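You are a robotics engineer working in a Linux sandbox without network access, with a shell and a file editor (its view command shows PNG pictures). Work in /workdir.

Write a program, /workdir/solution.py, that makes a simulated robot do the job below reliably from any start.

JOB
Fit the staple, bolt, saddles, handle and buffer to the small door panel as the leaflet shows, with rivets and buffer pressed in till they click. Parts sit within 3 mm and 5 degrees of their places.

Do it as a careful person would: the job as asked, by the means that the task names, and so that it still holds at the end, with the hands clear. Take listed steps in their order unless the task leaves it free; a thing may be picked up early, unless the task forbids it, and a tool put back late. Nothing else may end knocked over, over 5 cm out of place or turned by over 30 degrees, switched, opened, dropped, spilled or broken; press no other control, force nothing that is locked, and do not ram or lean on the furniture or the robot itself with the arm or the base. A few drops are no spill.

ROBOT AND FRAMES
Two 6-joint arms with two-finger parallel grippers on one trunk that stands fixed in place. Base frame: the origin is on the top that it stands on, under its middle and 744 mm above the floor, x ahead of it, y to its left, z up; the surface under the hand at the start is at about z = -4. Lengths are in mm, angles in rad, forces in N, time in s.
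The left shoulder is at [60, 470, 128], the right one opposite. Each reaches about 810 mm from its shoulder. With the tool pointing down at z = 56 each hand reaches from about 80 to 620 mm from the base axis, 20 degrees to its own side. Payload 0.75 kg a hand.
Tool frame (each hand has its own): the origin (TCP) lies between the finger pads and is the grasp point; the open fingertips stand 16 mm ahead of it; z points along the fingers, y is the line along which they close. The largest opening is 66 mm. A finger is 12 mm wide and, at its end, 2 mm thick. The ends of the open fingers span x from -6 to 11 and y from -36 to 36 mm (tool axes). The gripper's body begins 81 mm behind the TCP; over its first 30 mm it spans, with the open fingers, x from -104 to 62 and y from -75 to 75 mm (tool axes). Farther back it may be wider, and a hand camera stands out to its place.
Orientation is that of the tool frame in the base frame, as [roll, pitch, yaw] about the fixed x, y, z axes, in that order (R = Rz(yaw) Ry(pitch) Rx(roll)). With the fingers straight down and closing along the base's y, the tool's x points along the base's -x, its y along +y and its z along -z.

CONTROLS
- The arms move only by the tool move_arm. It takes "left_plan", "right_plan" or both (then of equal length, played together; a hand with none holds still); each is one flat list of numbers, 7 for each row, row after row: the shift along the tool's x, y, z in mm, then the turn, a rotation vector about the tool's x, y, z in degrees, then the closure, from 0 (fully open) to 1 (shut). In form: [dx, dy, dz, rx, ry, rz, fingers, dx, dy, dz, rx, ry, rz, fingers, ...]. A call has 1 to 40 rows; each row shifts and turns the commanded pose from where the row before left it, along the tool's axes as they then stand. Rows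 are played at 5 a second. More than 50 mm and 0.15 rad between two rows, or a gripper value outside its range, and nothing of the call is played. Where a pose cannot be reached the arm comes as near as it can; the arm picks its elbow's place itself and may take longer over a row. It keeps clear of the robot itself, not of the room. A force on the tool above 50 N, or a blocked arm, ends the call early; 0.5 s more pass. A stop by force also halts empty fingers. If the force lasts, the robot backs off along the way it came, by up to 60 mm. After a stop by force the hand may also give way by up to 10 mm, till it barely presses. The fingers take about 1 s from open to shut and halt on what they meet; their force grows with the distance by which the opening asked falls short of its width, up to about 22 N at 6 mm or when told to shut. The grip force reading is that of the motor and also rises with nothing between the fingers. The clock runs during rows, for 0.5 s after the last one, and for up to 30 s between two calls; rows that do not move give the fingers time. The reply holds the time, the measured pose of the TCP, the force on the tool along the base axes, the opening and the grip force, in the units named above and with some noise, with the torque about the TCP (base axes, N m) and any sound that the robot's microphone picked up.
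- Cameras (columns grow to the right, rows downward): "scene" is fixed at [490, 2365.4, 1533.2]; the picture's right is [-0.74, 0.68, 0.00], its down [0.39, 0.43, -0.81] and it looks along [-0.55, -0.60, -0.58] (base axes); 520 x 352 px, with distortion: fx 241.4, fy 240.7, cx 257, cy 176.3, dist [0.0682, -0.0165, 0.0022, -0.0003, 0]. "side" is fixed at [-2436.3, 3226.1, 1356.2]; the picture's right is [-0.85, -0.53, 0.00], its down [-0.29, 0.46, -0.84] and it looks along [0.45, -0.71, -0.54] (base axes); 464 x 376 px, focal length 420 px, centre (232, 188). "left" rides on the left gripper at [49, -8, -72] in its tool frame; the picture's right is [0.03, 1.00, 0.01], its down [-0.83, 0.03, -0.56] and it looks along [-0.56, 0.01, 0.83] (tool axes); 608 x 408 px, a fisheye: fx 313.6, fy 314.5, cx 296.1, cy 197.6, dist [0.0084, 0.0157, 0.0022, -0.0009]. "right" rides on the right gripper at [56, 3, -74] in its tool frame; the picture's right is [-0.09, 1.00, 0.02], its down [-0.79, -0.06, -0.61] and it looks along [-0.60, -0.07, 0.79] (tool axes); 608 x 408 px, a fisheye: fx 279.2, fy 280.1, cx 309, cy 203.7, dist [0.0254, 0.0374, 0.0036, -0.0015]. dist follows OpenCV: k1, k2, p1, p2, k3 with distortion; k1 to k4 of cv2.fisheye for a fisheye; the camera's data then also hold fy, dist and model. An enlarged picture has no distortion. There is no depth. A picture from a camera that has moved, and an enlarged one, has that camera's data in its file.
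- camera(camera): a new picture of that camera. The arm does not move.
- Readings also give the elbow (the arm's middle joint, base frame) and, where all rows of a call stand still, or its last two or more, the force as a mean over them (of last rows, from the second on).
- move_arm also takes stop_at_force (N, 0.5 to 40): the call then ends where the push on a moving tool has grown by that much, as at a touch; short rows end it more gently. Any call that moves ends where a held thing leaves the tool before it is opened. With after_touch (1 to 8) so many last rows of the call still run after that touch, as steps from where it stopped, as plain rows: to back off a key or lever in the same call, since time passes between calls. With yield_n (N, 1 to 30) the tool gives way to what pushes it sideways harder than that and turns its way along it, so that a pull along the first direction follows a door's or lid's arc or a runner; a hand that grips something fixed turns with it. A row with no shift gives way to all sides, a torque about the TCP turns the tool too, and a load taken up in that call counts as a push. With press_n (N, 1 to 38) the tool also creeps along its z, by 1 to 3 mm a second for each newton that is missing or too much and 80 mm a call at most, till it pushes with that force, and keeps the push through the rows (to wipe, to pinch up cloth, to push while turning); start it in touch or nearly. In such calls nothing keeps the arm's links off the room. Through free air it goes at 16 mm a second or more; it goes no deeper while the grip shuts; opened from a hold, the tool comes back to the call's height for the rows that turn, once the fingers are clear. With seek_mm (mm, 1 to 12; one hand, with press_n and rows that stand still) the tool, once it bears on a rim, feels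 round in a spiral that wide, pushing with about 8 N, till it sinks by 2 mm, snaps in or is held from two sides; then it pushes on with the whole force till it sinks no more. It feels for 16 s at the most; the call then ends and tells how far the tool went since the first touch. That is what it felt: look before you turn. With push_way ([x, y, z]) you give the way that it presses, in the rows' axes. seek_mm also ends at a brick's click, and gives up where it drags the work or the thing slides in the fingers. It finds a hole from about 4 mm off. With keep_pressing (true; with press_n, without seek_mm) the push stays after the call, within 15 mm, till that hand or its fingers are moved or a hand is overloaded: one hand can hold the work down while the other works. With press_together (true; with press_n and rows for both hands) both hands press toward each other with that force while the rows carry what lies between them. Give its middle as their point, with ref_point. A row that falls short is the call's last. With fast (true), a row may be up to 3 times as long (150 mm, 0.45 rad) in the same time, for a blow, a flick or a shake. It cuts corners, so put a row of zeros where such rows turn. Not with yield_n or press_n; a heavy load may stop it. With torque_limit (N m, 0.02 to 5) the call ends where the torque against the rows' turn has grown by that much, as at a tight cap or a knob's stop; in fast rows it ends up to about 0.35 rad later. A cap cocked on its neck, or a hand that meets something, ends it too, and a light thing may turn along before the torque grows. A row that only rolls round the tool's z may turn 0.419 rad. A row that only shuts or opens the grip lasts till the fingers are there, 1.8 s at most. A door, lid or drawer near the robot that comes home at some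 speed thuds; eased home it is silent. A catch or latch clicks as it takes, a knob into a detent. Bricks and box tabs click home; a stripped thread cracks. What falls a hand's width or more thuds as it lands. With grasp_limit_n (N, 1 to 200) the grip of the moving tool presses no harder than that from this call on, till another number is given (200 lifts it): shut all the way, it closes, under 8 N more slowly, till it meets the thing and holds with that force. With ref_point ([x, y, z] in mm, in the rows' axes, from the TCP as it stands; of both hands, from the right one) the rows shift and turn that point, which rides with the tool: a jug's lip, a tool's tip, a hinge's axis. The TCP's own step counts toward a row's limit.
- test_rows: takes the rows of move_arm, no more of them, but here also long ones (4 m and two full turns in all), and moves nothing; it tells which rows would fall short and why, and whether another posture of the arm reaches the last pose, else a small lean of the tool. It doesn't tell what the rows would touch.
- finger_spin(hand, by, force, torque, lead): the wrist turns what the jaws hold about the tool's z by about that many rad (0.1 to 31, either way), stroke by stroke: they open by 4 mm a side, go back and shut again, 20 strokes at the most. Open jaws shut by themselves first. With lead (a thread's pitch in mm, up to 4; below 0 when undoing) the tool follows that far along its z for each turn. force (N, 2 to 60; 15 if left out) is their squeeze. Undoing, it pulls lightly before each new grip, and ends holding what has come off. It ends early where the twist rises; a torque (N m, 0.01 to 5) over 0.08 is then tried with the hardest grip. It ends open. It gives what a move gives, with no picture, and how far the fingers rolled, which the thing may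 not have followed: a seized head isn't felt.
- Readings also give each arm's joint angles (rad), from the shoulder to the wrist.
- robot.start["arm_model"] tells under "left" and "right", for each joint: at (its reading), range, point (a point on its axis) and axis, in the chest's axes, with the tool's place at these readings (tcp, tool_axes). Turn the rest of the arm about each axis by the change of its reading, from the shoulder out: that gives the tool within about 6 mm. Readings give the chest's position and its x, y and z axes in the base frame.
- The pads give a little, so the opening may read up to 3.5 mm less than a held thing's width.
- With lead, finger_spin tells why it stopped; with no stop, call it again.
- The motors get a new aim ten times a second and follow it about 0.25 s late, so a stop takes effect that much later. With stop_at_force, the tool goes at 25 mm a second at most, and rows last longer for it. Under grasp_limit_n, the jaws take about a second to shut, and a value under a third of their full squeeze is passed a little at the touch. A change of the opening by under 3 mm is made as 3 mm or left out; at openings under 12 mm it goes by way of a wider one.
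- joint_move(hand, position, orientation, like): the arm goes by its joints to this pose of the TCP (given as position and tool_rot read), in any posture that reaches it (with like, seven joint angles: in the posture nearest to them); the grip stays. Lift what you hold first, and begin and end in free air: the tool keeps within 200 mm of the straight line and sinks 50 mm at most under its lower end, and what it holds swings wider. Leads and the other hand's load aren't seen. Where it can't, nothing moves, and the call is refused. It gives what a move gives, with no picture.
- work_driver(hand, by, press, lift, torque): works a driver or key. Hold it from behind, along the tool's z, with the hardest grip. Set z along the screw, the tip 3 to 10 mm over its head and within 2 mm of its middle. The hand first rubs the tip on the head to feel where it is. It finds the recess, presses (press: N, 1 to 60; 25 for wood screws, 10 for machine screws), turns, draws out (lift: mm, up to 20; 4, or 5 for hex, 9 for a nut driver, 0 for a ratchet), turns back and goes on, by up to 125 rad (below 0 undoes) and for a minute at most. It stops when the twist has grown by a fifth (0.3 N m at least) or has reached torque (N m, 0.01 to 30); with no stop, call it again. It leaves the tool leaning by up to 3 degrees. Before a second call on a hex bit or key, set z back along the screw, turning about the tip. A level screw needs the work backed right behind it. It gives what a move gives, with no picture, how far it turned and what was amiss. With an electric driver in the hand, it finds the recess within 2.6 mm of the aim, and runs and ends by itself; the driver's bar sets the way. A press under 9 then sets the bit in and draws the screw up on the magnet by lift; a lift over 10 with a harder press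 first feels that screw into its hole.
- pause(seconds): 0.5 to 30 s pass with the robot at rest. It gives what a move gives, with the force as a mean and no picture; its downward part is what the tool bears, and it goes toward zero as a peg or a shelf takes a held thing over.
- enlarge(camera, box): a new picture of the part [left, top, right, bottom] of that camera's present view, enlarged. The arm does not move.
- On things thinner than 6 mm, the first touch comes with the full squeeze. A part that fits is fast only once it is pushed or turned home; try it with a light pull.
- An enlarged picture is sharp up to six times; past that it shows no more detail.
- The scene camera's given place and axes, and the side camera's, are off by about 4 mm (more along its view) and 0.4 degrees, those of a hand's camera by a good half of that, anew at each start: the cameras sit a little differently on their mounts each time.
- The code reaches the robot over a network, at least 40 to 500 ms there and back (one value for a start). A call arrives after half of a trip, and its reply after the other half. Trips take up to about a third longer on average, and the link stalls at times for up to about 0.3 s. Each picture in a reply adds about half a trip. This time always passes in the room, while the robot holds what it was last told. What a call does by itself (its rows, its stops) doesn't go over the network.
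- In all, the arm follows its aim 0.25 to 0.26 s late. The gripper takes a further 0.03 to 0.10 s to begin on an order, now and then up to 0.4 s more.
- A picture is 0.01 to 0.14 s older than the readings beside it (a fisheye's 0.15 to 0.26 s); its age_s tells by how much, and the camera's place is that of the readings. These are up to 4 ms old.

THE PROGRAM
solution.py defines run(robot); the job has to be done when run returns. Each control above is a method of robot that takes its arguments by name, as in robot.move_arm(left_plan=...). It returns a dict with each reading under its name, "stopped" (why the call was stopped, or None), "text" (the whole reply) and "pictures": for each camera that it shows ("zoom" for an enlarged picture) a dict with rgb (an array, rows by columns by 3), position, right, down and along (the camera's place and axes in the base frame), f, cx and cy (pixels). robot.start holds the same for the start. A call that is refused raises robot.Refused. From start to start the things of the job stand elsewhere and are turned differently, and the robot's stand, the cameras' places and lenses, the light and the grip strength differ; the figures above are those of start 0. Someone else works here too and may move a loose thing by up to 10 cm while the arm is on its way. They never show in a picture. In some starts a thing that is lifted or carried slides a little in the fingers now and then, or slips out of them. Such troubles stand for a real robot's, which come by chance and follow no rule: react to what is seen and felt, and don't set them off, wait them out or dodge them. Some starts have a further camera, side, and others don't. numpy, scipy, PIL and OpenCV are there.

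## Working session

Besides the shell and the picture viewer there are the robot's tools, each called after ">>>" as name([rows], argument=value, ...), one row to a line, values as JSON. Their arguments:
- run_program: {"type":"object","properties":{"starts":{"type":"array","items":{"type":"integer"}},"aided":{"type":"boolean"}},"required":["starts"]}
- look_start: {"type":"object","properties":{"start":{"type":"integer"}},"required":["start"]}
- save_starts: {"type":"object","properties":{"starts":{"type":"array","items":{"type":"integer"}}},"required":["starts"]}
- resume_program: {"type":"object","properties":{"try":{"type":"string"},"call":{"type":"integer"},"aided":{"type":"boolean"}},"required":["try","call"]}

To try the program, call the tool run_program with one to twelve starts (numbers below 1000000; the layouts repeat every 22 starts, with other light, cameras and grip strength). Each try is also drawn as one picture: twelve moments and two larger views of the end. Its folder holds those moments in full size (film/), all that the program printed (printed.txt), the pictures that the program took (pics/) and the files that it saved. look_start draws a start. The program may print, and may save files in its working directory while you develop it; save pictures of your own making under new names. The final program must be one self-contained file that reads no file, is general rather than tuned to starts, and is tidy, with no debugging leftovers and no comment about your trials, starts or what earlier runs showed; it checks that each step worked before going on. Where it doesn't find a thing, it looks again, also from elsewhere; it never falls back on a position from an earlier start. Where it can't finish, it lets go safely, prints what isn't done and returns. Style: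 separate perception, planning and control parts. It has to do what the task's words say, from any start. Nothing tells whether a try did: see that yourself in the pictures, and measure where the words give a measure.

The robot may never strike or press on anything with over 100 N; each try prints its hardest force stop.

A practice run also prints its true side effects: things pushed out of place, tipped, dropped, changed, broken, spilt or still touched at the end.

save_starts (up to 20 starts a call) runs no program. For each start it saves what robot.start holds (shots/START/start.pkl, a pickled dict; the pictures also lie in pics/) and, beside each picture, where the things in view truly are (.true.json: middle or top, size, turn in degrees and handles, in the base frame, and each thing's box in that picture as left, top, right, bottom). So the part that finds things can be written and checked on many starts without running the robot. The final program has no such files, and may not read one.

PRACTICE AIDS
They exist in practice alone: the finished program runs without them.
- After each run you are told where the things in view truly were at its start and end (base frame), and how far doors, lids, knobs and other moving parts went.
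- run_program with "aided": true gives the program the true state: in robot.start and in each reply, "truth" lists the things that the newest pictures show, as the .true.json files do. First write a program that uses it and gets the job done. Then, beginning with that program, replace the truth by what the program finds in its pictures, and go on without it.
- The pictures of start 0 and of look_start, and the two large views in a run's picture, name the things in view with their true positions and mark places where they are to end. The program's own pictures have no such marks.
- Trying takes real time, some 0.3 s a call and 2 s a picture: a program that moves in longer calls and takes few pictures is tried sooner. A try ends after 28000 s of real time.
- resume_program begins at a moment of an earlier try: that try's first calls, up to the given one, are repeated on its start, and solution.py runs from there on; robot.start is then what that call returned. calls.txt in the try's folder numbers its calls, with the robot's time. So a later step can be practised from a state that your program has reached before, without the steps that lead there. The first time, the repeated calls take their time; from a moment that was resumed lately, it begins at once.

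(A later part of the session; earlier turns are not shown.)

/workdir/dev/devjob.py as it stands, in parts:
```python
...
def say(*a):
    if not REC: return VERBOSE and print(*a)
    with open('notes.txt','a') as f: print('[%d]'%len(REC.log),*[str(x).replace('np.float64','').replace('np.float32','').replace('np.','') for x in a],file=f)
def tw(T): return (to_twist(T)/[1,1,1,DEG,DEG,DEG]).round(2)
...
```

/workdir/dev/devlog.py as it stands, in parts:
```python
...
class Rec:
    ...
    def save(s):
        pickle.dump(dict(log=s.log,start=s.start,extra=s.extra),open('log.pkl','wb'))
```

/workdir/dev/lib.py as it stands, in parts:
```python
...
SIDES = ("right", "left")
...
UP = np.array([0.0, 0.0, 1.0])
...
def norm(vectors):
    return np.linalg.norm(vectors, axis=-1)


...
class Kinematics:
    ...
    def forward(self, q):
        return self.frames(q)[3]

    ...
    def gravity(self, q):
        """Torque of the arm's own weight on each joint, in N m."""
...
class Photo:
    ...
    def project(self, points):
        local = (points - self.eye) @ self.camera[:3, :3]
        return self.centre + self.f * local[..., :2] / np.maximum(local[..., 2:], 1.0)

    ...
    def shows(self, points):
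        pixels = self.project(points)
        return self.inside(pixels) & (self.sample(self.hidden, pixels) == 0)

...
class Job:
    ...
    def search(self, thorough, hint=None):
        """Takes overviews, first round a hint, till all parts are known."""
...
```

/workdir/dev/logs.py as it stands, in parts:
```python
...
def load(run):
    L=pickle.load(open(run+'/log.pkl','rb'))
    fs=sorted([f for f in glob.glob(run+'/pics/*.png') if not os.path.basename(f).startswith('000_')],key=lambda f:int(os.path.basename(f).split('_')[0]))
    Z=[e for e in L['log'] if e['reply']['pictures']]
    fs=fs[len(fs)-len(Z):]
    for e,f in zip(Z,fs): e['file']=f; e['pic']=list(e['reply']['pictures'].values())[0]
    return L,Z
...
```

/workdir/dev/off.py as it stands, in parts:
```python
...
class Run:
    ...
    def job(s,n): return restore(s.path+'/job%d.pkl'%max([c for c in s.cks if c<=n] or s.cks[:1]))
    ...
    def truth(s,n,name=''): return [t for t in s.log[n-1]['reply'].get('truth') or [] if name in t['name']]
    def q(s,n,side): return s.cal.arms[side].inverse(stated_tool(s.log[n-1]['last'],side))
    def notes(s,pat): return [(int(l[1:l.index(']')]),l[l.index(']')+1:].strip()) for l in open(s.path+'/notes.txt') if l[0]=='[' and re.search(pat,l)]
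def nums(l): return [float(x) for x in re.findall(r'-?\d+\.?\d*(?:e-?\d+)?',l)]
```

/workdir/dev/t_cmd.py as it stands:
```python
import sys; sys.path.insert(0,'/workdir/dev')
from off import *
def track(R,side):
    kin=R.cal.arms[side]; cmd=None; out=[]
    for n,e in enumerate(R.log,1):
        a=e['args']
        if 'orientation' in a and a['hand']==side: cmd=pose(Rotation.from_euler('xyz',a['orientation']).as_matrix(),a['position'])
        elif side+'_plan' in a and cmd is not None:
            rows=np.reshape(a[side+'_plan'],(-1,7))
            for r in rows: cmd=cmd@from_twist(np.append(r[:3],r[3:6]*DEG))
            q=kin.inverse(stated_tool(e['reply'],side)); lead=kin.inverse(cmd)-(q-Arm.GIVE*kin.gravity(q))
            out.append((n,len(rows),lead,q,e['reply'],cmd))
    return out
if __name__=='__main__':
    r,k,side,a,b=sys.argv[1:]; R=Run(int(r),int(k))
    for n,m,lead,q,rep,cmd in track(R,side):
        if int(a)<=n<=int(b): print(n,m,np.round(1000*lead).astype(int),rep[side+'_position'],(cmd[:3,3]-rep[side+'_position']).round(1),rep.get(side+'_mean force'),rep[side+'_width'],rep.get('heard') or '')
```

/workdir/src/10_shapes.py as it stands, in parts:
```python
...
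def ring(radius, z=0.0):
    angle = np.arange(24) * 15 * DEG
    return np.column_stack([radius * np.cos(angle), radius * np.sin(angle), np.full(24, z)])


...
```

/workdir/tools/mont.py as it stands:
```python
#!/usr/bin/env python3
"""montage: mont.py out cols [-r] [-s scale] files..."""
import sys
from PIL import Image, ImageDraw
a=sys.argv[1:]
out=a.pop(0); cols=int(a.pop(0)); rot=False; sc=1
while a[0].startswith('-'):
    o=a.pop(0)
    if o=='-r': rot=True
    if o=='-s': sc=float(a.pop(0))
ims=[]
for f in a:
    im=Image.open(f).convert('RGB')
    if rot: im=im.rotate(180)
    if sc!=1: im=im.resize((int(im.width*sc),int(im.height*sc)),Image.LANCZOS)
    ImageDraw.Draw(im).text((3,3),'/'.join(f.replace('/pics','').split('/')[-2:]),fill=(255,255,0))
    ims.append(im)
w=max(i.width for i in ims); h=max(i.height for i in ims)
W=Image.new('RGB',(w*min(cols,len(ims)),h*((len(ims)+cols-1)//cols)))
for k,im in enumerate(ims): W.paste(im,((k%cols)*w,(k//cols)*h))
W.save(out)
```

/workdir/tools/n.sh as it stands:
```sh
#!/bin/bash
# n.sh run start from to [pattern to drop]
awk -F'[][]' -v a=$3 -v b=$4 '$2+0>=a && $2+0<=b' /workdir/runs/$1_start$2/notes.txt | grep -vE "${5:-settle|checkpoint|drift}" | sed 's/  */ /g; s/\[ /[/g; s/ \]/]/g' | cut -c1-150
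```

```bash
cd /workdir && cat > /tmp/a.py <<'E'
import sys; sys.path.insert(0,'/workdir/dev')
from off import *
R=Run(25,0)
for n in list(range(178,204))+[211]:
    e=R.log[n-1]; r=e['reply']
    if 'left_position' in r: print(n,len(e['args'].get('left_plan',[]))//7,r['left_position'],r.get('left_mean force') or r['left_contact_force'],R.q(n,'left').round(2))
print(R.cal.arms['left'].low,R.cal.arms['left'].high,R.cal.arms['left'].crank)
for k in (7,31,10):
    R=Run(25,k); c=0
    for n,e in enumerate(R.log,1):
        ks=[x for x in e['reply'] if 'reach' in x]
        if ks and c<2:
            c+=1; side=ks[0].split()[0]
            print(k,n,len(e['args'][side+'_plan'])//7,e['reply'][ks[0]],e['reply'][side+'_position'],e['reply'][side+'_tool_rot'],R.q(n,side).round(2),e['reply'][side+'_width'])
last=None
R=Run(25,31)
for n in range(1,len(R.log)):
    t=[x['centre'] for x in R.truth(n,'rivet') if x['centre'][0]<60]
    if t and t!=last: print(n,t); last=t
E
OMP_NUM_THREADS=1 python3 /tmp/a.py | sed 's/  */ /g'; grep -n -B2 -A8 "no longer" runs/025_start31/notes.txt | sed 's/  */ /g'| cut -c1-140
```

```text
178 5 [372.8, 255.9, 56.2] [0.1, -0.2, -5.0] [ 0.86 0.5 1.61 -0.5 1.55 2.69]
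179 37 [342.8, -160.4, 81.0] [-0.12, 0.32, -2.9] [ 1.04 1. 0.58 0.47 1.02 -0.8 ]
182 3 [342.1, -160.8, 72.8] [-3.55, 5.18, -3.66] [ 1.04 1.03 0.55 0.44 1.05 -0.78]
183 3 [343.3, -161.0, 68.0] [0.31, -0.29, -1.6] [ 1.04 1.03 0.56 0.45 1.03 -0.78]
184 3 [343.9, -161.0, 63.5] [-1.11, 1.66, -2.66] [ 1.04 1.05 0.54 0.44 1.04 -0.79]
185 4 [343.9, -160.1, 60.0] [1.38, -2.73, -4.54] [ 1.04 1.05 0.55 0.45 1.03 -0.78]
186 4 [343.2, -160.2, 61.5] [0.35, -1.73, -5.4] [ 1.04 1.05 0.55 0.44 1.04 -0.78]
187 4 [343.9, -161.0, 61.3] [4.24, -7.25, -4.52] [ 1.04 1.05 0.55 0.44 1.03 -0.79]
188 4 [343.9, -161.1, 63.1] [1.05, -2.09, -5.48] [ 1.04 1.05 0.54 0.44 1.04 -0.78]
189 4 [343.1, -161.2, 62.2] [4.22, -7.24, -5.33] [ 1.04 1.05 0.55 0.44 1.03 -0.78]
190 4 [344.0, -160.8, 62.1] [5.95, -10.22, -4.9] [ 1.04 1.05 0.54 0.44 1.04 -0.78]
191 11 [344.1, -162.1, 48.1] [0.9, -0.76, -0.18] [ 1.04 1.04 0.61 0.46 0.97 -0.81]
194 11 [341.7, -160.2, 69.1] [2.02, -2.93, -3.47] [ 1.04 1.04 0.52 0.44 1.06 -0.77]
197 2 [341.7, -160.3, 69.1] [2.69, -4.08, -2.95] [ 1.04 1.05 0.52 0.44 1.07 -0.77]
198 2 [339.8, -159.6, 76.1] [-3.0, 5.7, -3.3] [ 1.04 1.05 0.5 0.43 1.1 -0.76]
199 24 [344.3, -140.2, 46.3] [-4.0, 5.0, -2.8] [ 1.02 1.04 0.6 0.46 1.1 -0.87]
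200 2 [344.4, -140.4, 46.3] [-3.4, 6.17, -2.87] [ 1.02 1.04 0.59 0.46 1.1 -0.87]
201 5 [344.2, -140.3, 77.4] [-3.6, 5.0, -3.8] [ 1.02 1.06 0.45 0.44 1.22 -0.82]
202 0 [345.0, -139.7, 77.4] [-1.8, 3.7, -4.7] [ 1.02 1.06 0.44 0.43 1.23 -0.82]
203 23 [344.6, -123.2, 46.6] [-2.9, 5.6, -2.0] [ 0.99 1.03 0.59 0.48 1.2 -0.95]
211 22 [339.8, -95.9, 49.7] [-3.9, 5.0, -4.9] [ 0.96 1.05 0.53 0.5 1.39 -0.96]
[-2.97 -1.74 0.5 -2.3 0.3 -2.97] [2.97 1.14 2.85 2.3 2.05 2.97] 0.19586245445958794
7 417 19 row 15 (row 15: the arm would meet the robot's body; short by 7.0 mm and 0.052 rad) [129.3, -336.5, 54.2] [3.053, 0.482, 0.229] [ 0.84 -0.16 2.48 0.2 1.29 -2.66] 22.8
7 424 19 row 15 (row 15: the arm would meet the robot's body; short by 7.0 mm and 0.052 rad) [129.0, -336.6, 54.3] [3.052, 0.483, 0.239] [ 0.84 -0.16 2.47 0.2 1.29 -2.66] 22.4
31 544 27 row 22 (row 22: the arm would meet the robot's body; short by 12.0 mm and 0.052 rad) [1.9, -77.8, 52.8] [3.038, -0.405, 2.066] [1.69 0.07 2.17 0.1 0.48 2.71] 22.3
31 551 27 row 22 (row 22: the arm would meet the robot's body; short by 12.0 mm and 0.052 rad) [2.3, -77.3, 52.9] [3.033, -0.405, 2.074] [1.69 0.07 2.17 0.1 0.48 2.71] 22.5
10 402 12 row 8 (row 8: the arm would meet the robot's body; short by 12.0 mm and 0.07 rad) [191.2, 384.4, 75.7] [-2.709, -0.291, 1.471] [ 0.61 -0.14 2.37 -0.02 1.43 -0.99] 24.2
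12 [[-31.0, -123.0, 1.0]]
372 [[-55.0, -57.0, 1.0]]
212-[368] checkpoint wall 723
213-[368] move rivet 8 right False 8.9 [ -24.71 -121.62 0.44] grip 32 to [ 417.09 -394.96 1.6 ] leeway 0
214:[370] SETBACK the rivet is no longer where it was
215-[370] checkpoint upset wall 728
216-[372] overview 0 right ['rivet']
217-[373] suspect rivet [-49.26 -55.63 0.4 ] 0.65 ('rivet', (0.71), (1.0), False_)
218-[374] suspect rivet [ 118.38 -156.69 0.45] 0.62 None
219-[375] suspect rivet [ 131.14 -126.51 6.91] 0.51 None
220-[376] suspect rivet [ 237.77 -131.16 29.57] 0.48 None
221-[377] suspect rivet [ 237.88 -131.16 29.59] 0.47 None
222-[378] suspect rivet [ 152.51 -242.72 0.41] 0.45 None
```

```bash
cd /workdir && OMP_NUM_THREADS=1 python3 dev/t_cmd.py 25 0 left 178 203 | sed 's/  */ /g' | cut -c1-110; cat > /tmp/a.py <<'E'
import sys; sys.path.insert(0,'/workdir/dev')
from t_cmd import *
rows=[]
for k in (0,2,3,6,10,11,23,26,27,30):
    R=Run(25,k)
    for side in SIDES:
        stop=min([n for n,e in enumerate(R.log,1) if side+'_plan' in e['args'] and (e['reply'].get('stopped') or 'out of reach' in e['reply']['text'])]+[9999])
        for n,m,lead,q,rep,cmd in track(R,side):
            if n<stop and rep.get(side+'_mean force') and lead[1]<-0.003: rows.append((R.cal.arms[side].gravity(q)[1],lead[1],k,n,norm((rep[side+'_position']-R.cal.arms[side].shoulder)[:2])))
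A=np.array(rows)
for lo in np.arange(4,15,1.):
    s=A[(A[:,0]>=lo)&(A[:,0]<lo+1)]
    if len(s): print(lo,len(s),np.round(1000*np.percentile(s[:,1],[0,10,50])),s[s[:,1].argmin(),2:],s[:,4].mean().round())
E
OMP_NUM_THREADS=1 python3 /tmp/a.py
```

```text
178 5 [ -3 -22 -5 0 2 -1] [372.8, 255.9, 56.2] [ 4.5 -2.3 17.1] None 9.1 
179 37 [ 1 13 -9 5 3 3] [342.8, -160.4, 81.0] [-0.5 -3.8 15.9] [-0.12, 0.32, -2.9] 9.1 
182 3 [ 1 16 -24 -3 9 3] [342.1, -160.8, 72.8] [ 1.1 -4.3 18.5] [-3.55, 5.18, -3.66] 9.1 
183 3 [ -4 16 -12 1 7 0] [343.3, -161.0, 68.0] [ 2.9 -2. 14.1] [0.31, -0.29, -1.6] 9.1 
184 3 [-3 2 -6 1 2 2] [343.9, -161.0, 63.5] [ 3.3 -2.6 21.8] [-1.11, 1.66, -2.66] 9.1 
185 4 [ -1 -26 -8 1 5 -1] [343.9, -160.1, 60.0] [ 2.6 -4. 41.7] [1.38, -2.73, -4.54] 9.1 
186 4 [ 3 -27 -14 -2 4 1] [343.2, -160.2, 61.5] [ 0.8 -5.8 45.1] [0.35, -1.73, -5.4] 9.1 
187 4 [ 3 -34 -10 -2 7 3] [343.9, -161.0, 61.3] [ 0. -5.2 48.3] [4.24, -7.25, -4.52] 9.1 
188 4 [ 3 -38 -5 2 2 2] [343.9, -161.1, 63.1] [-0. -5.3 49.3] [1.05, -2.09, -5.48] 9.1 
189 4 [ 1 -39 -7 6 7 2] [343.1, -161.2, 62.2] [-0. -4.9 51.1] [4.22, -7.24, -5.33] 9.1 
190 4 [ -3 -47 -3 7 1 0] [344.0, -160.8, 62.1] [ 3.2 -4. 55.2] [5.95, -10.22, -4.9] 9.1 
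191 11 [ 2 15 -3 8 4 -12] [344.1, -162.1, 48.1] [-1.6 -4. 12.7] [0.9, -0.76, -0.18] 9.1 
194 11 [ 2 1 -27 -3 13 9] [341.7, -160.2, 69.1] [ 0.8 -4.7 30. ] [2.02, -2.93, -3.47] 9.1 
197 2 [ 2 0 -25 -3 12 8] [341.7, -160.3, 69.1] [ 0.8 -4.6 30. ] [2.69, -4.08, -2.95] 9.1 
198 2 [ 0 13 -32 -6 15 8] [339.8, -159.6, 76.1] [ 1.9 -3.7 22.9] None 9.1 
199 24 [ -587 -774 1420 308 15 -1251] [344.3, -140.2, 46.3] [-16.9 349.9 16.7] None 9.1 
200 2 [ -587 -777 1427 308 12 -1251] [344.4, -140.4, 46.3] [-17. 350.1 16.7] [-3.4, 6.17, -2.87] 9.1 
201 5 [ -595 -853 1518 291 -26 -1224] [344.2, -140.3, 77.4] [-14. 353. 17.7] None 9.1 
203 23 [ -563 -771 1428 288 -79 -1180] [344.6, -123.2, 46.6] [-17.6 332.9 16.4] None 9.1 
4.0 24 [-17. -15. -11.] [ 10.     9.   353.05] 301.0
5.0 27 [-21. -16. -10.] [ 27.   375.   296.02] 358.0
6.0 24 [-30. -24. -11.] [ 27.   980.   395.88] 372.0
7.0 94 [-32. -15. -12.] [ 27.   670.   381.26] 399.0
8.0 116 [-34. -18. -13.] [ 27.   537.   451.01] 443.0
9.0 99 [-38. -20. -15.] [ 27.   522.   436.42] 482.0
10.0 105 [-35. -19. -14.] [ 27.  504.  508.1] 523.0
11.0 158 [-51. -45. -15.] [  27.   1103.    520.77] 539.0
12.0 66 [-62. -43. -19.] [ 27.   799.   524.76] 596.0
13.0 6 [-47. -43. -36.] [  0.   190.   691.78] 692.0
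```

```bash
cd /workdir && grep -E "SETBACK|move|END" runs/025_start27/notes.txt | sed 's/  */ /g' | cut -c1-60 | tr '\n' ';' | sed 's/move //g; s/\[ *[-0-9.]* [^;]*;/;/g'; echo; OMP_NUM_THREADS=1 python3 dev/t_cmd.py 25 27 left 1092 1122 | sed 's/  */ /g' | cut -c1-110; tools/n.sh 025 27 1092 1122 checkpoint
```

```text
[87] staple 0 right True 0.6 ;[89] pick moved ;[105] rivet 1 right True 3.0 ;[107] pick moved ;[123] rivet 2 right True 2.9 ;[125] pick moved ;[164] bolt 3 left True 10.6 ;[167] pick moved ;[199] saddle 4 right True 1.0 ;[202] pick moved ;[218] saddle 5 right True 1.4 ;[220] pick moved ;[240] rivet 6 right True 3.4 ;[242] pick moved ;[262] rivet 7 right True 4.2 ;[265] pick moved ;[301] rivet 8 right True 4.5 ;[303] pick moved ;[309] SETBACK the right arm stopped in row 5 (right hand): t;[319] rivet 8 right False 8.0 ;[322] pick moved ;[333] rivet 8 right True 2.7 ;[335] pick moved ;[354] rivet 9 left False 10.1 ;[357] pick moved ;[375] rivet 9 left True 3.0 ;[377] pick moved ;[424] handle 10 left True 0.6 ;[427] pick moved ;[445] rivet 11 right False 8.9 ;[448] pick moved ;[453] SETBACK the right arm stopped in row 6 (right hand): t;[460] rivet 11 left False 8.8 ;[463] pick moved ;[477] rivet 11 left True 3.2 ;[479] pick moved ;[509] SETBACK the rivet is not in its seat;[752] rivet 11 right False 9.4 ;[754] pick moved ;[767] rivet 11 left True 3.6 ;[770] pick moved ;[840] SETBACK the rivet does not go into its seat;[1064] rivet 11 left True 4.0 ;[1066] pick moved ;[1149] SETBACK the rivet does not go into its seat;[1149] END gave up;
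1092 3 [ -2 -43 64 -12 -30 -17] [383.6, 62.3, 66.1] [-0.9 1.9 17.6] [2.43, -2.09, -0.34] 9.0 
1093 3 [ 10 -38 56 -8 -23 -16] [384.2, 62.9, 65.0] [-6.2 -2.1 17.8] [3.59, -1.89, 1.62] 9.0 
1094 3 [ 2 -8 31 0 -9 -13] [382.2, 58.9, 68.1] [-2.8 -0.8 10.3] [-3.95, 2.98, 0.0] 9.0 
1095 3 [ -4 -10 53 -14 -21 -8] [381.3, 60.2, 64.6] [-0.8 4.1 3.4] [1.95, -1.75, 5.95] 9.0 
1096 3 [ -1 -14 38 -11 -15 -14] [384.7, 62.0, 65.4] [-0.4 1.6 10.1] [-3.26, 2.45, -0.14] 9.0 
1097 3 [ 6 -34 47 -10 -16 -10] [382.2, 61.7, 64.8] [-3.7 -0.4 17.8] [4.63, -3.38, 1.37] 9.0 
1098 3 [ -1 -14 43 -4 -17 -12] [384.6, 61.9, 65.8] [-1.3 0.9 9.8] [-3.81, 2.55, 0.03] 9.0 
1099 3 [ 7 -37 54 -6 -22 -6] [383.0, 62.2, 64.8] [-4.7 -1.4 18. ] [4.61, -3.23, 1.52] 9.0 
1100 8 [ 8 3 61 -18 -36 -21] [382.9, 61.9, 64.7] [-5.4 0.1 -6.1] [-1.13, 3.37, 13.14] 9.0 
1103 7 [ 4 -51 48 -5 -20 -12] [382.5, 61.1, 78.7] [-2.8 -1. 26.9] [1.3, -1.06, -1.41] 9.0 
1106 4 [ -2 -42 58 -4 -25 -17] [383.2, 62.7, 68.1] [-1.3 1.2 19.7] [3.68, -3.37, -0.5] 9.0 
1107 3 [ -2 -12 56 -5 -24 -15] [383.0, 62.3, 64.6] [-2.2 2.1 4.6] [-0.13, 0.31, 2.18] 9.0 
1108 8 [ 10 1 63 -26 -38 -21] [383.2, 61.8, 64.4] [-5.5 0.5 -6.7] [1.54, 2.21, 17.62] 9.0 
1111 8 [ 3 -43 40 -8 -14 -11] [382.7, 61.0, 81.0] [-2.3 -0.2 24.5] [0.39, -0.21, -1.22] 9.0 
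1114 5 [ -3 -42 49 1 -20 -16] [382.5, 63.6, 65.3] [-0.7 0.5 22.3] [5.05, -3.57, -0.67] 9.0 
1115 3 [ -3 -10 52 -3 -24 -15] [382.5, 62.8, 64.3] [-1.6 1.7 5.1] [-1.16, 1.09, 3.05] 9.0 
1116 3 [ -3 -9 32 -11 -18 -15] [383.7, 61.8, 64.3] [1.2 1.1 8.6] [-3.83, 2.99, 3.37] 9.0 
1117 3 [ -3 -17 50 -8 -23 -15] [384.2, 62.3, 64.3] [-0.6 1.9 8.7] [-3.99, 2.12, 1.23] 9.0 
1118 3 [ 1 -44 60 -10 -25 -13] [384.3, 62.6, 64.2] [-2.2 1.1 19.3] [3.61, -3.08, 1.11] 9.0 
1119 3 [ 8 -41 57 -12 -23 -12] [383.7, 62.7, 64.3] [-4.9 -0.9 18.3] [5.45, -3.52, 1.22] 9.0 
1120 3 [ 11 -7 45 -18 -17 -10] [383.3, 63.0, 64.2] [-6. -0.3 3.9] [4.19, -1.65, 9.57] 9.0 
1121 8 [ 13 5 52 -30 -32 -16] [383.3, 62.7, 64.1] [-6. -0.2 -6.8] [-3.0, 4.53, 14.88] 9.0 
[1099] settle 7 [0.36 0.01 1.29]
[1100] down [0.29 -0.51 15.37] 3.7 10.7 [-1.13, 3.37, 13.14]
[1105] drift left [0.63 -0.75 -0.13] 0.54 0.91
[1105] drift right [-0.14 -0.96 -1.21] 0.54 0.95
[1105] held [0.02 -0.05 0.12 -0.65 0.48 0.02] 0.72 9.0
[1107] settle 1 [-0.02 -0.15 1.16]
[1108] down [0.07 -1.03 15.21] 3.7 10.7 [1.54, 2.21, 17.62]
[1113] drift left [0.55 -0.67 -0.06] 0.54 0.9
[1113] drift right [-0.08 -0.87 -1.24] 0.56 1.0
[1113] held [0.04 -0.09 0.17 -1.23 0.73 0.05] 0.72 9.0
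[1120] settle 6 [0.21 0.09 1.02]
[1121] down [0.15 -0.46 15.13] 3.7 10.7 [-3.0, 4.53, 14.88]
```

```bash
cd /workdir && tools/n.sh 025 27 484 530 "checkpoint|settle" | head -34; OMP_NUM_THREADS=1 python3 dev/t_cmd.py 25 27 left 164 202 | sed 's/  */ /g' | cut -c1-100; ls runs/025_start27/v0[45]*seated* | tail -8; python3 tools/mont.py /tmp/m.jpg 4 -s 0.6 $(ls runs/025_start27/v0[45]*seated* | tail -8)
```

```text
[484] shut 9.0 10.3 [0.66 -0.01 0.2]
[488] drift left [0.67 -0.88 -0.13] 0.53 0.89
[488] drift right [0.03 -1.1 -0.61] 0.55 1.0
[488] held [-0.23 0.12 -0.31 -0.03 -1.16 -0.] 0.78 9.0
[498] down [-0.84 0.6 -0.62] 3.7 10.7 [-1.7, 1.46, 0.68]
[499] down [-0.24 0.58 -1.6] -1 10.7 [1.61, -1.37, -0.36]
[503] drift left [0.51 -0.79 -0.16] 0.52 0.94
[503] drift right [-0.06 -0.89 -0.87] 0.49 1.0
[503] seated rivet [0.21 0.09 1.37 -0.35 -0.1 0.01] 1.43 0.67 0.33
[506] drift left [0.44 -0.41 0.06] 0.72 0.9
[506] drift right [-0.06 -0.75 -0.93] 0.51 1.0
[506] seated rivet [0.23 0.08 1.39 -0.2 -0.15 0.01] 1.44 0.77 0.45
[509] drift left [0.46 -0.66 -0.02] 0.73 1.0
[509] drift right [-0.09 -1.06 -0.77] 0.5 1.0
[509] seated rivet [0.13 0.16 1.34 0.5 0.33 0.02] 1.41 0.61 0.26
[509] SETBACK the rivet is not in its seat
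[512] drift left [0.54 -0.62 -0.17] 0.75 0.83
[512] drift right [0.01 -0.34 -1.06] 0.47 1.0
[512] seated handle [0.32 -0.04 0.11 -0.01 0.19 -0.37] 0.6 0.77 1.02
[514] overview 0 left ['rivet']
[515] suspect rivet [380.83 61.37 34.61] 0.8 None
[516] suspect rivet [452.54 240.06 0.23] 0.6 None
[517] suspect rivet [360.28 -18.86 28.36] 0.54 None
[518] suspect rivet [452.65 348.12 0.18] 0.51 None
[519] suspect rivet [546.81 213.11 0.22] 0.42 None
[520] suspect rivet [439.11 230.22 0.19] 0.38 None
[521] suspect rivet [459.77 326.56 0.22] 0.37 ('rivet', (0.33), (1.0), False_)
[525] examined rivet [457.28 342.08 3.14] tilt 108 gap -0.8 0.29 0.54
[527] overview 1 left ['rivet']
[528] suspect rivet [373.85 56.76 28.35] 0.58 None
[529] suspect rivet [313.21 -84.91 28.37] 0.53 None
[530] suspect rivet [459.08 233.9 6.45] 0.48 ('rivet', (0.27), (1.0), False_)
166 15 [ 1 17 -13 -2 6 -1] [469.1, 271.1, 63.1] [ 2.4 -1.2 6.6] [-4.33, 1.24, -0.14] 23.0 
168 5 [-5 22 -3 7 1 -3] [468.0, 270.8, 49.8] [1.6 0.1 2.4] [0.31, -0.14, 1.23] 23.0 
169 5 [-1 17 3 -1 -3 -1] [469.2, 271.2, 37.8] [ 1.1 -0.2 3. ] [0.28, -0.16, 0.28] 23.0 
170 8 [ 2 13 9 -4 -5 -5] [469.7, 270.9, 22.2] [ 0.3 -0.7 3.3] [0.12, -0.16, 0.96] 23.0 
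171 2 [ 1 12 9 -1 -7 -4] [469.5, 271.4, 21.9] [ 0.5 -1.2 3.6] [0.54, -0.19, 2.18] 8.0 
172 6 [ -2 -21 -3 2 -1 4] [469.5, 271.9, 59.1] [ 3.9 -1.2 21.7] None 8.0 
173 23 [-1 15 2 -4 2 5] [358.9, -48.2, 84.8] [ 1.8 -1.1 5.5] [-0.09, 0.26, 0.13] 8.0 
176 4 [-4 15 0 -4 5 1] [359.0, -48.1, 72.8] [ 3.3 -0.6 6.3] [0.01, -0.32, 0.5] 8.0 
177 3 [-5 17 -2 0 4 -2] [359.0, -47.6, 68.0] [ 3.8 -1. 6.1] [0.39, -0.28, 0.67] 8.0 
178 3 [-1 11 -3 -3 -5 1] [360.9, -47.6, 68.0] [ 3.8 -3.1 10.5] [-2.04, 2.43, -0.41] 8.0 
179 15 [ 2 15 12 4 -6 -2] [361.7, -49.1, 47.4] [-0.6 -1.3 3. ] [-0.04, 0.26, 2.69] 8.0 
182 10 [ 3 -19 -9 -6 8 8] [362.1, -46.8, 76.3] [ 1.3 -4.9 29.9] [0.5, -0.54, -2.33] 8.0 
185 3 [ 1 13 5 -1 -3 4] [360.2, -47.4, 74.7] [ 1.1 -1.8 6.2] [0.33, 0.2, 0.62] 8.0 
186 4 [ 2 13 6 -1 -6 6] [360.5, -47.1, 69.3] [ 0.7 -2.1 5.9] [0.29, -0.32, 0.74] 8.0 
187 15 [ 1 16 12 9 -11 -7] [360.6, -48.3, 47.3] [ 0.7 -1.5 2.6] [-0.76, 1.4, 3.54] 8.0 
190 10 [ 2 -19 -6 -7 0 8] [360.5, -47.0, 77.0] [ 2.6 -4.7 29.1] [0.42, -0.59, -2.61] 8.0 
193 3 [ 2 13 4 -4 -3 6] [359.9, -47.3, 74.2] [ 0.9 -2.1 6.1] [0.47, -0.59, 0.02] 8.0 
194 3 [ 2 14 4 -3 -5 6] [360.0, -47.2, 69.1] [ 1. -2.2 5.7] [0.08, -0.04, 1.06] 8.0 
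195 15 [ 1 15 13 -4 -11 6] [360.3, -49.5, 47.3] [ 1.3 -0.2 2.1] [-0.43, 0.85, 3.53] 8.0 
196 2 [ -5 16 12 1 -10 2] [357.7, -50.7, 47.3] [3.9 1. 2.1] [-0.85, 0.26, 1.66] 23.0 
197 11 [ -3 -15 -9 -1 7 6] [361.2, -46.8, 82.6] [ 3.8 -3.4 27.6] [0.54, -0.72, -1.79] 23.0 
200 21 [-7 -9 8 -3 4 -8] [300.9, 388.8, 231.5] [-1.8 1.4 3.9] [2.09, -0.14, 0.54] 65.9 
runs/025_start27/v0503_seated0.jpg
runs/025_start27/v0503_seated1.jpg
runs/025_start27/v0506_seated0.jpg
runs/025_start27/v0506_seated1.jpg
runs/025_start27/v0509_seated0.jpg
runs/025_start27/v0509_seated1.jpg
runs/025_start27/v0512_seated0.jpg
runs/025_start27/v0512_seated1.jpg
```

View /tmp/m.jpg

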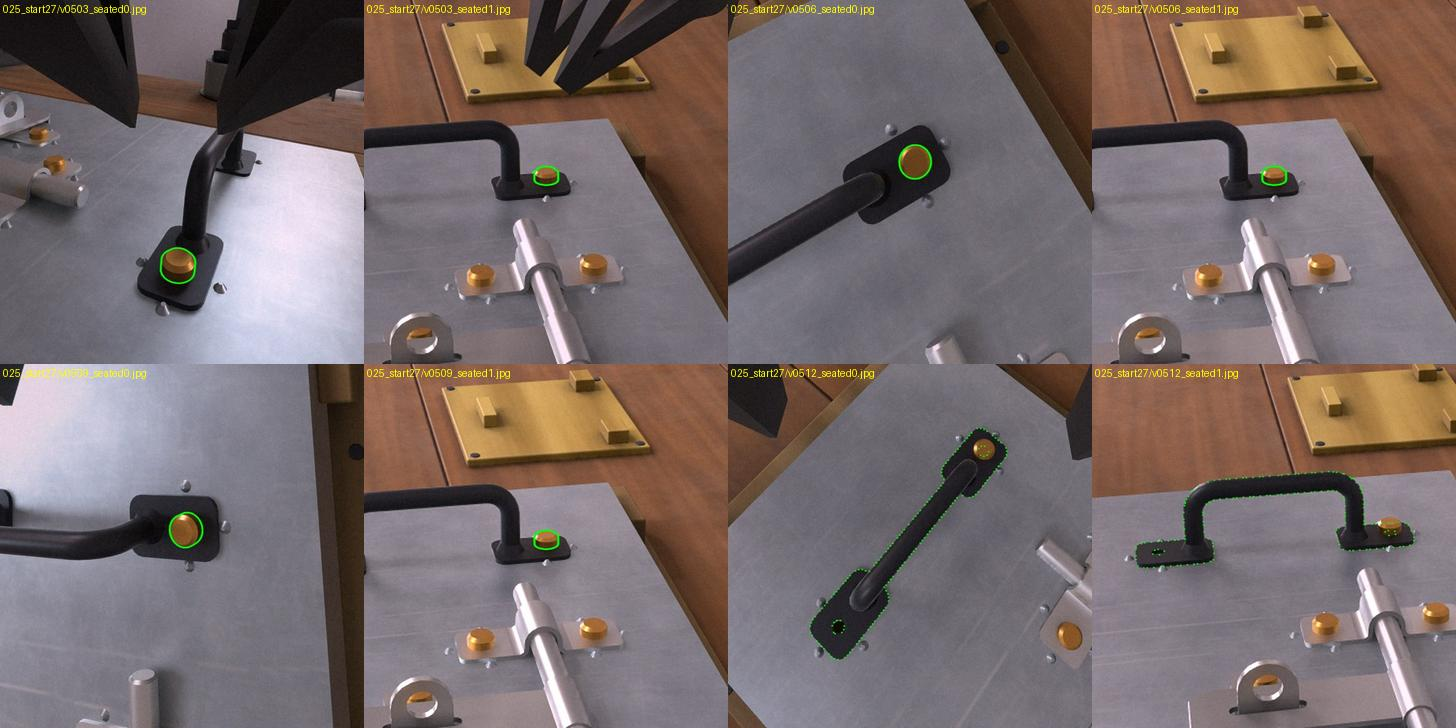

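```bash
cd /workdir && OMP_NUM_THREADS=1 python3 dev/t_cmd.py 25 27 left 350 380 | sed 's/  */ /g' | cut -c1-100; cat > /tmp/a.py <<'E'
import sys; sys.path.insert(0,'/workdir/dev')
from t_cmd import *
import collections
C=collections.Counter()
for k in (0,2,3,6,7,10,11,23,26,27,30,31):
    R=Run(25,k)
    for n,e in enumerate(R.log,1):
        for x in e['reply']:
            if not re.search('^(left|right)_|times; it|^text|^truth|^t$|chest|stopped|heard|pictures',x): C[x[:70]]+=1; last=(k,n); C[x[:70]]<3 and print(k,n,x,str(e['reply'][x])[:200])
print(C)
E
OMP_NUM_THREADS=1 python3 /tmp/a.py | cut -c1-600
```

```text
356 22 [ -1 -5 31 -3 -19 -5] [482.0, -32.0, 60.1] [ 1.5 0.2 11.9] [-3.06, 2.98, -0.06] 22.7 
358 5 [ -1 -16 43 4 -20 -11] [488.2, -29.0, 52.8] [-0.4 0.9 15. ] [1.82, -2.07, 0.54] 22.7 
359 6 [ 4 -3 40 1 -16 -7] [487.7, -29.4, 39.3] [-3.2 -0.3 6.9] [-0.09, 0.11, 0.7] 22.7 
360 4 [ 6 -17 34 0 -10 -8] [487.4, -28.6, 37.3] [-3. -2. 18.] [2.43, -2.45, -0.01] 22.7 
361 4 [ 6 -18 31 -2 -5 -4] [485.2, -26.9, 34.0] [-3.2 -2.1 19.3] [2.5, -2.63, -0.24] 22.7 
362 3 [ 6 -19 35 0 -15 0] [484.7, -27.3, 34.1] [-2.7 -2.9 19.5] [2.09, -2.22, -0.4] 22.7 
363 3 [ 6 -22 41 -3 -16 -1] [484.4, -27.9, 34.0] [-2.9 -1.8 18.8] [2.23, -2.52, -0.28] 22.7 
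364 3 [ 6 -23 30 -3 -10 -1] [482.6, -26.4, 29.2] [-1.7 -3. 23.2] [3.17, -3.17, -0.52] 22.7 
365 3 [ 4 -23 27 1 -13 -8] [483.9, -29.5, 37.5] [-0.4 -3.5 25.4] [0.28, 0.18, -0.69] 22.7 
366 4 [ 0 -24 28 -1 -9 -3] [483.7, -25.1, 29.5] [ 1.1 -1.2 24.7] [3.77, -3.61, -0.42] 22.7 
367 7 [ 6 3 35 4 -20 -6] [482.7, -26.6, 17.5] [-3.3 -2.3 5.7] [-0.36, 1.07, 1.76] 22.7 
368 2 [ 5 2 36 1 -15 -7] [482.6, -27.9, 17.6] [-3.2 -1. 5.6] [-0.09, 0.17, 2.44] 9.0 
369 6 [ 0 -35 19 -7 -3 3] [484.6, -28.4, 53.9] [ 2.3 -0.9 34.5] None 9.0 
370 24 [ 6 0 17 -3 0 2] [300.4, 303.1, 54.9] [-2.1 1.8 1. ] [-0.04, 0.0, 0.6] 9.0 
372 7 [-3 1 17 -1 -7 4] [301.4, 301.5, 24.9] [-0.6 2.8 0.7] [0.0, -0.45, 0.79] 9.0 
373 7 [ 0 7 8 -1 -5 2] [304.1, 299.3, 18.3] [ 0.4 -0. 0.9] [-1.34, 1.49, 4.38] 9.0 
374 2 [ 0 6 9 -5 -10 5] [303.4, 299.9, 18.5] [ 1.1 -0.6 0.7] [-2.07, 1.62, 3.84] 21.4 
375 11 [ 7 -21 6 1 -2 -1] [302.9, 300.8, 58.5] [ 0.4 -3.2 8.9] [0.25, -0.17, -1.95] 21.8 
376 16 [-6 2 14 -3 -5 -7] [307.0, 307.3, 53.6] [-1.1 1.8 1.3] [-0.14, -0.15, 0.53] 21.8 
378 5 [ -7 -18 15 -4 -7 3] [302.4, 311.2, 40.6] [0.7 1.9 5.9] [2.4, -0.54, -1.15] 21.8 
379 4 [ -8 4 15 0 -8 -11] [302.5, 311.6, 29.5] [-0.9 2. 0.1] [-0.16, -0.18, 1.1] 21.8 
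380 3 [-8 2 5 -1 -2 -8] [302.2, 311.6, 28.6] [2.2 1.4 2.6] [-1.27, 0.08, 0.38] 21.8 
0 3 left joints allow a turn about the tool's z of [4.014, -1.92]
0 5 left joints allow a turn about the tool's z of [4.887, -1.047]
0 20 right joints allow a turn about the tool's z of [1.745, -4.189]
0 22 right joints allow a turn about the tool's z of [1.396, -4.712]
0 199 stops so far 1
0 200 stops so far 1
7 417 right hand out of reach, approached as far as the arm can row 15 (row 15: the arm would meet the robot's body; short by 7.0 mm and 0.052 rad)
7 424 right hand out of reach, approached as far as the arm can row 15 (row 15: the arm would meet the robot's body; short by 7.0 mm and 0.052 rad)
10 402 left hand out of reach, approached as far as the arm can row 8 (row 8: the arm would meet the robot's body; short by 12.0 mm and 0.07 rad)
Counter({"right joints allow a turn about the tool's z of": 3477, "left joints allow a turn about the tool's z of": 1406, 'right hand out of reach, approached as far as the arm can': 23, 'stops so far': 21, 'left hand out of reach, approached as far as the arm can': 1})
```

```bash
cd /workdir && cat > /tmp/a.py <<'E'
import sys; sys.path.insert(0,'/workdir/dev')
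from t_cmd import *
for r,ks in ((24,(1,3,4,5,8,9,11)),(25,(0,2,3,6,7,10,11,23,26,27,30,31))):
  for k in ks:
    R=Run(r,k); o=[]
    for side in SIDES:
        T=track(R,side); kin=R.cal.arms[side]
        for (n,m,lead,q,rep,cmd),prev in zip(T[1:],T):
            if q[1]<prev[3][1]-0.004: o.append((round(kin.gravity(q)[1],1),int(norm((rep[side+'_position']-kin.shoulder)[:2])),int(1000*lead[1]),n))
    N=R.notes('move|down'); b=[]
    for (n,l) in N:
        if l.startswith('move'): cur=l.split()
        elif cur[1]=='bolt': kin=R.cal.arms[cur[3]]; q=R.q(n,cur[3]); b.append('%s%d g%s z%.1f'%(cur[3][0],norm((kin.forward(q)[:3,3]-kin.shoulder)[:2]),cur[cur.index('grip')+1],nums(l)[2]))
    print(r,k,max(o),b)
E
OMP_NUM_THREADS=1 python3 /tmp/a.py | sed "s/np.float64//g; s/'//g"
```

```text
24 1 ((12.1), 584, 5, 246) [l296 g24 z-0.2, l584 g24 z0.4]
24 3 ((11.4), 569, -13, 208) [l391 g120 z0.1, l570 g120 z1.8, l571 g120 z1.0]
24 4 ((12.5), 642, -15, 235) [l251 g24 z-0.1, l577 g24 z5.4, l575 g24 z1.3]
24 5 ((12.3), 653, 356, 526) [l454 g116 z0.1, l454 g115 z2.1, l423 g8 z1.7, r468 g26 z0.1, r489 g26 z0.8]
24 8 ((12.3), 636, -17, 611) [l393 g22 z-0.8, l395 g20 z0.2, l586 g20 z3.2, l586 g20 z1.1]
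24 9 ((12.0), 564, -13, 563) [l316 g121 z-1.2, l322 g113 z0.1, l574 g113 z-2.0]
24 11 ((12.5), 624, -13, 214) [l456 g114 z0.2, l624 g114 z1.8, l624 g114 z4.4, l624 g114 z0.6]
25 0 ((13.1), 693, 14, 191) [l385 g134 z0.1, l693 g134 z1.7]
25 2 ((12.0), 606, 1, 476) [l452 g14 z-0.1, l496 g113 z-1.6, l593 g113 z0.4]
25 3 ((11.5), 501, -14, 411) [l390 g120 z0.0, l569 g120 z0.7]
25 6 ((12.6), 602, -13, 453) [l253 g24 z-0.1, l586 g24 z4.2, l585 g24 z1.2]
25 7 ((11.7), 540, -18, 273) [l385 g9 z0.2, r445 g8 z0.1, r482 g8 z0.2]
25 10 ((12.8), 639, -19, 470) [l335 g8 z-0.0, l539 g8 z0.4]
25 11 ((12.6), 611, -17, 470) [l466 g20 z0.1, l636 g20 z0.2]
25 23 ((12.1), 585, 16, 182) [l297 g24 z-0.1, l586 g24 z0.4]
25 26 ((12.0), 597, -11, 308) [l252 g24 z0.1, l574 g24 z0.1]
25 27 ((12.3), 654, -34, 369) [l454 g116 z0.1, l600 g116 z1.8, l599 g116 z1.7, l600 g116 z2.0]
25 30 ((11.7), 596, -17, 334) [l394 g22 z0.1, l588 g22 z1.0]
25 31 ((11.5), 575, -11, 184) [l320 g113 z1.4, l576 g113 z0.4]
```

```bash
cd /workdir && cat > /tmp/a.py <<'E'
import sys; sys.path.insert(0,'/workdir/dev')
from off import *
R=Run(25,31); p=R[372]; im=p.rgb.copy(); B=R.job(372).bench
for P,c in ((lib.ring(50,B.level)-[50,0,0],(0,255,0)),(lib.ring(50,80)-[50,0,0],(255,0,0)),(np.array([[0,0,0.],[0,0,55]]),(0,0,255))):
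    for u in p.project(P): cv2.circle(im,tuple(u.astype(int)),2,c,-1)
a=Image.open('/workdir/start0/pics/000_side.png').convert('RGB'); s=Image.open('/workdir/start0/pics/000_scene.png').convert('RGB')
import json; c=json.load(open('/workdir/start0/pics/000_side.json')); d=np.array([0,0,100])-c['position']; u=c['cx']+c['f']*d@c['right']/(d@c['along']); v=c['cy']+c['f']*d@c['down']/(d@c['along'])
a=a.crop((int(u-50),int(v-50),int(u+50),int(v+50))).resize((608,608),Image.BICUBIC)
Image.fromarray(np.hstack([im,np.array(a)])).save('/tmp/m.jpg')
E
OMP_NUM_THREADS=1 python3 /tmp/a.py
```

```text
(no output)
```

View /tmp/m.jpg

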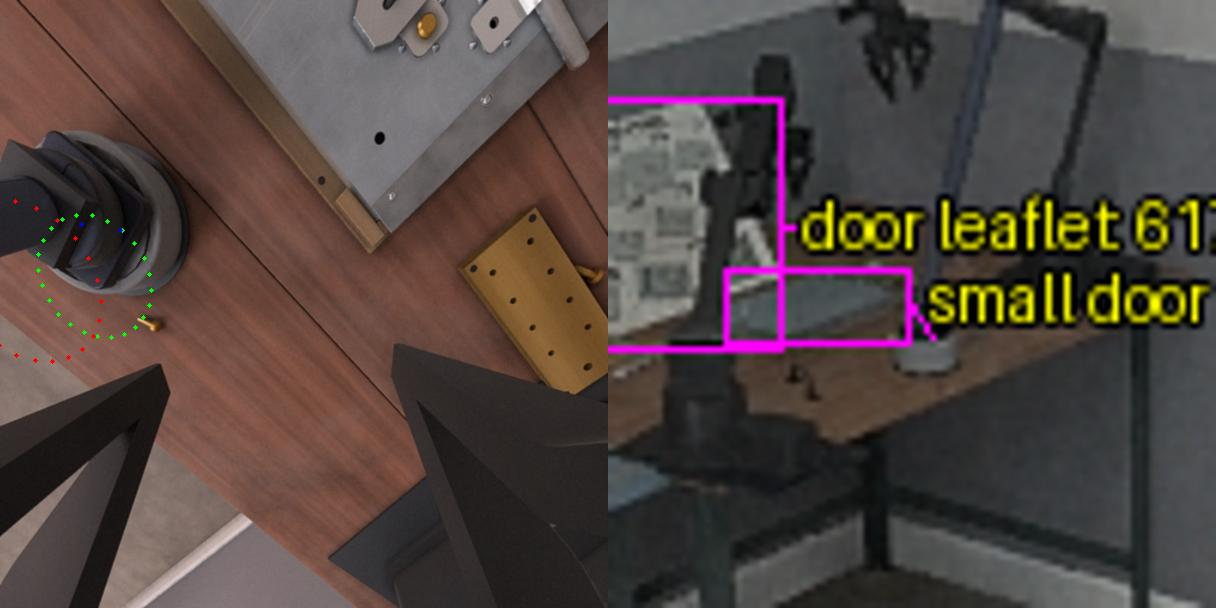

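```bash
cd /workdir && cat > /tmp/a.py <<'E'
import sys; sys.path.insert(0,'/workdir/dev')
from off import *
ims=[]
for k in (0,2,3,6,7,10,11,23,26,27,30,31):
    R=Run(25,k); best=None
    for n,l in R.notes('overview')[:30]:
        p=R[n]; sc=p.shows(np.vstack([lib.ring(60,0),lib.ring(30,100)])).mean()+0.3*norm(p.eye[:2])/300
        if best is None or sc>best[0]: best=(sc,p)
    p=best[1]; im=p.rgb.copy(); lv=R.job(100).bench.level
    for P,c in ((lib.ring(50,lv)-[50,0,0],(0,255,0)),(lib.ring(50,lv),(255,0,0)),(np.outer(np.arange(0,301,25),UP),(0,255,255))):
        for u in p.project(P): cv2.circle(im,tuple(u.astype(int)),2,c,-1)
    u=p.project(np.array([0,0,30.])); im=cv2.getRectSubPix(im,(330,330),(float(u[0]),float(u[1]))); cv2.putText(im,str(k),(5,20),0,.7,(255,255,0),2); ims.append(im)
Image.fromarray(np.vstack([np.hstack(ims[i:i+4]) for i in (0,4,8)])).save('/tmp/m.jpg')
E
OMP_NUM_THREADS=1 python3 /tmp/a.py
```

```text
(no output)
```

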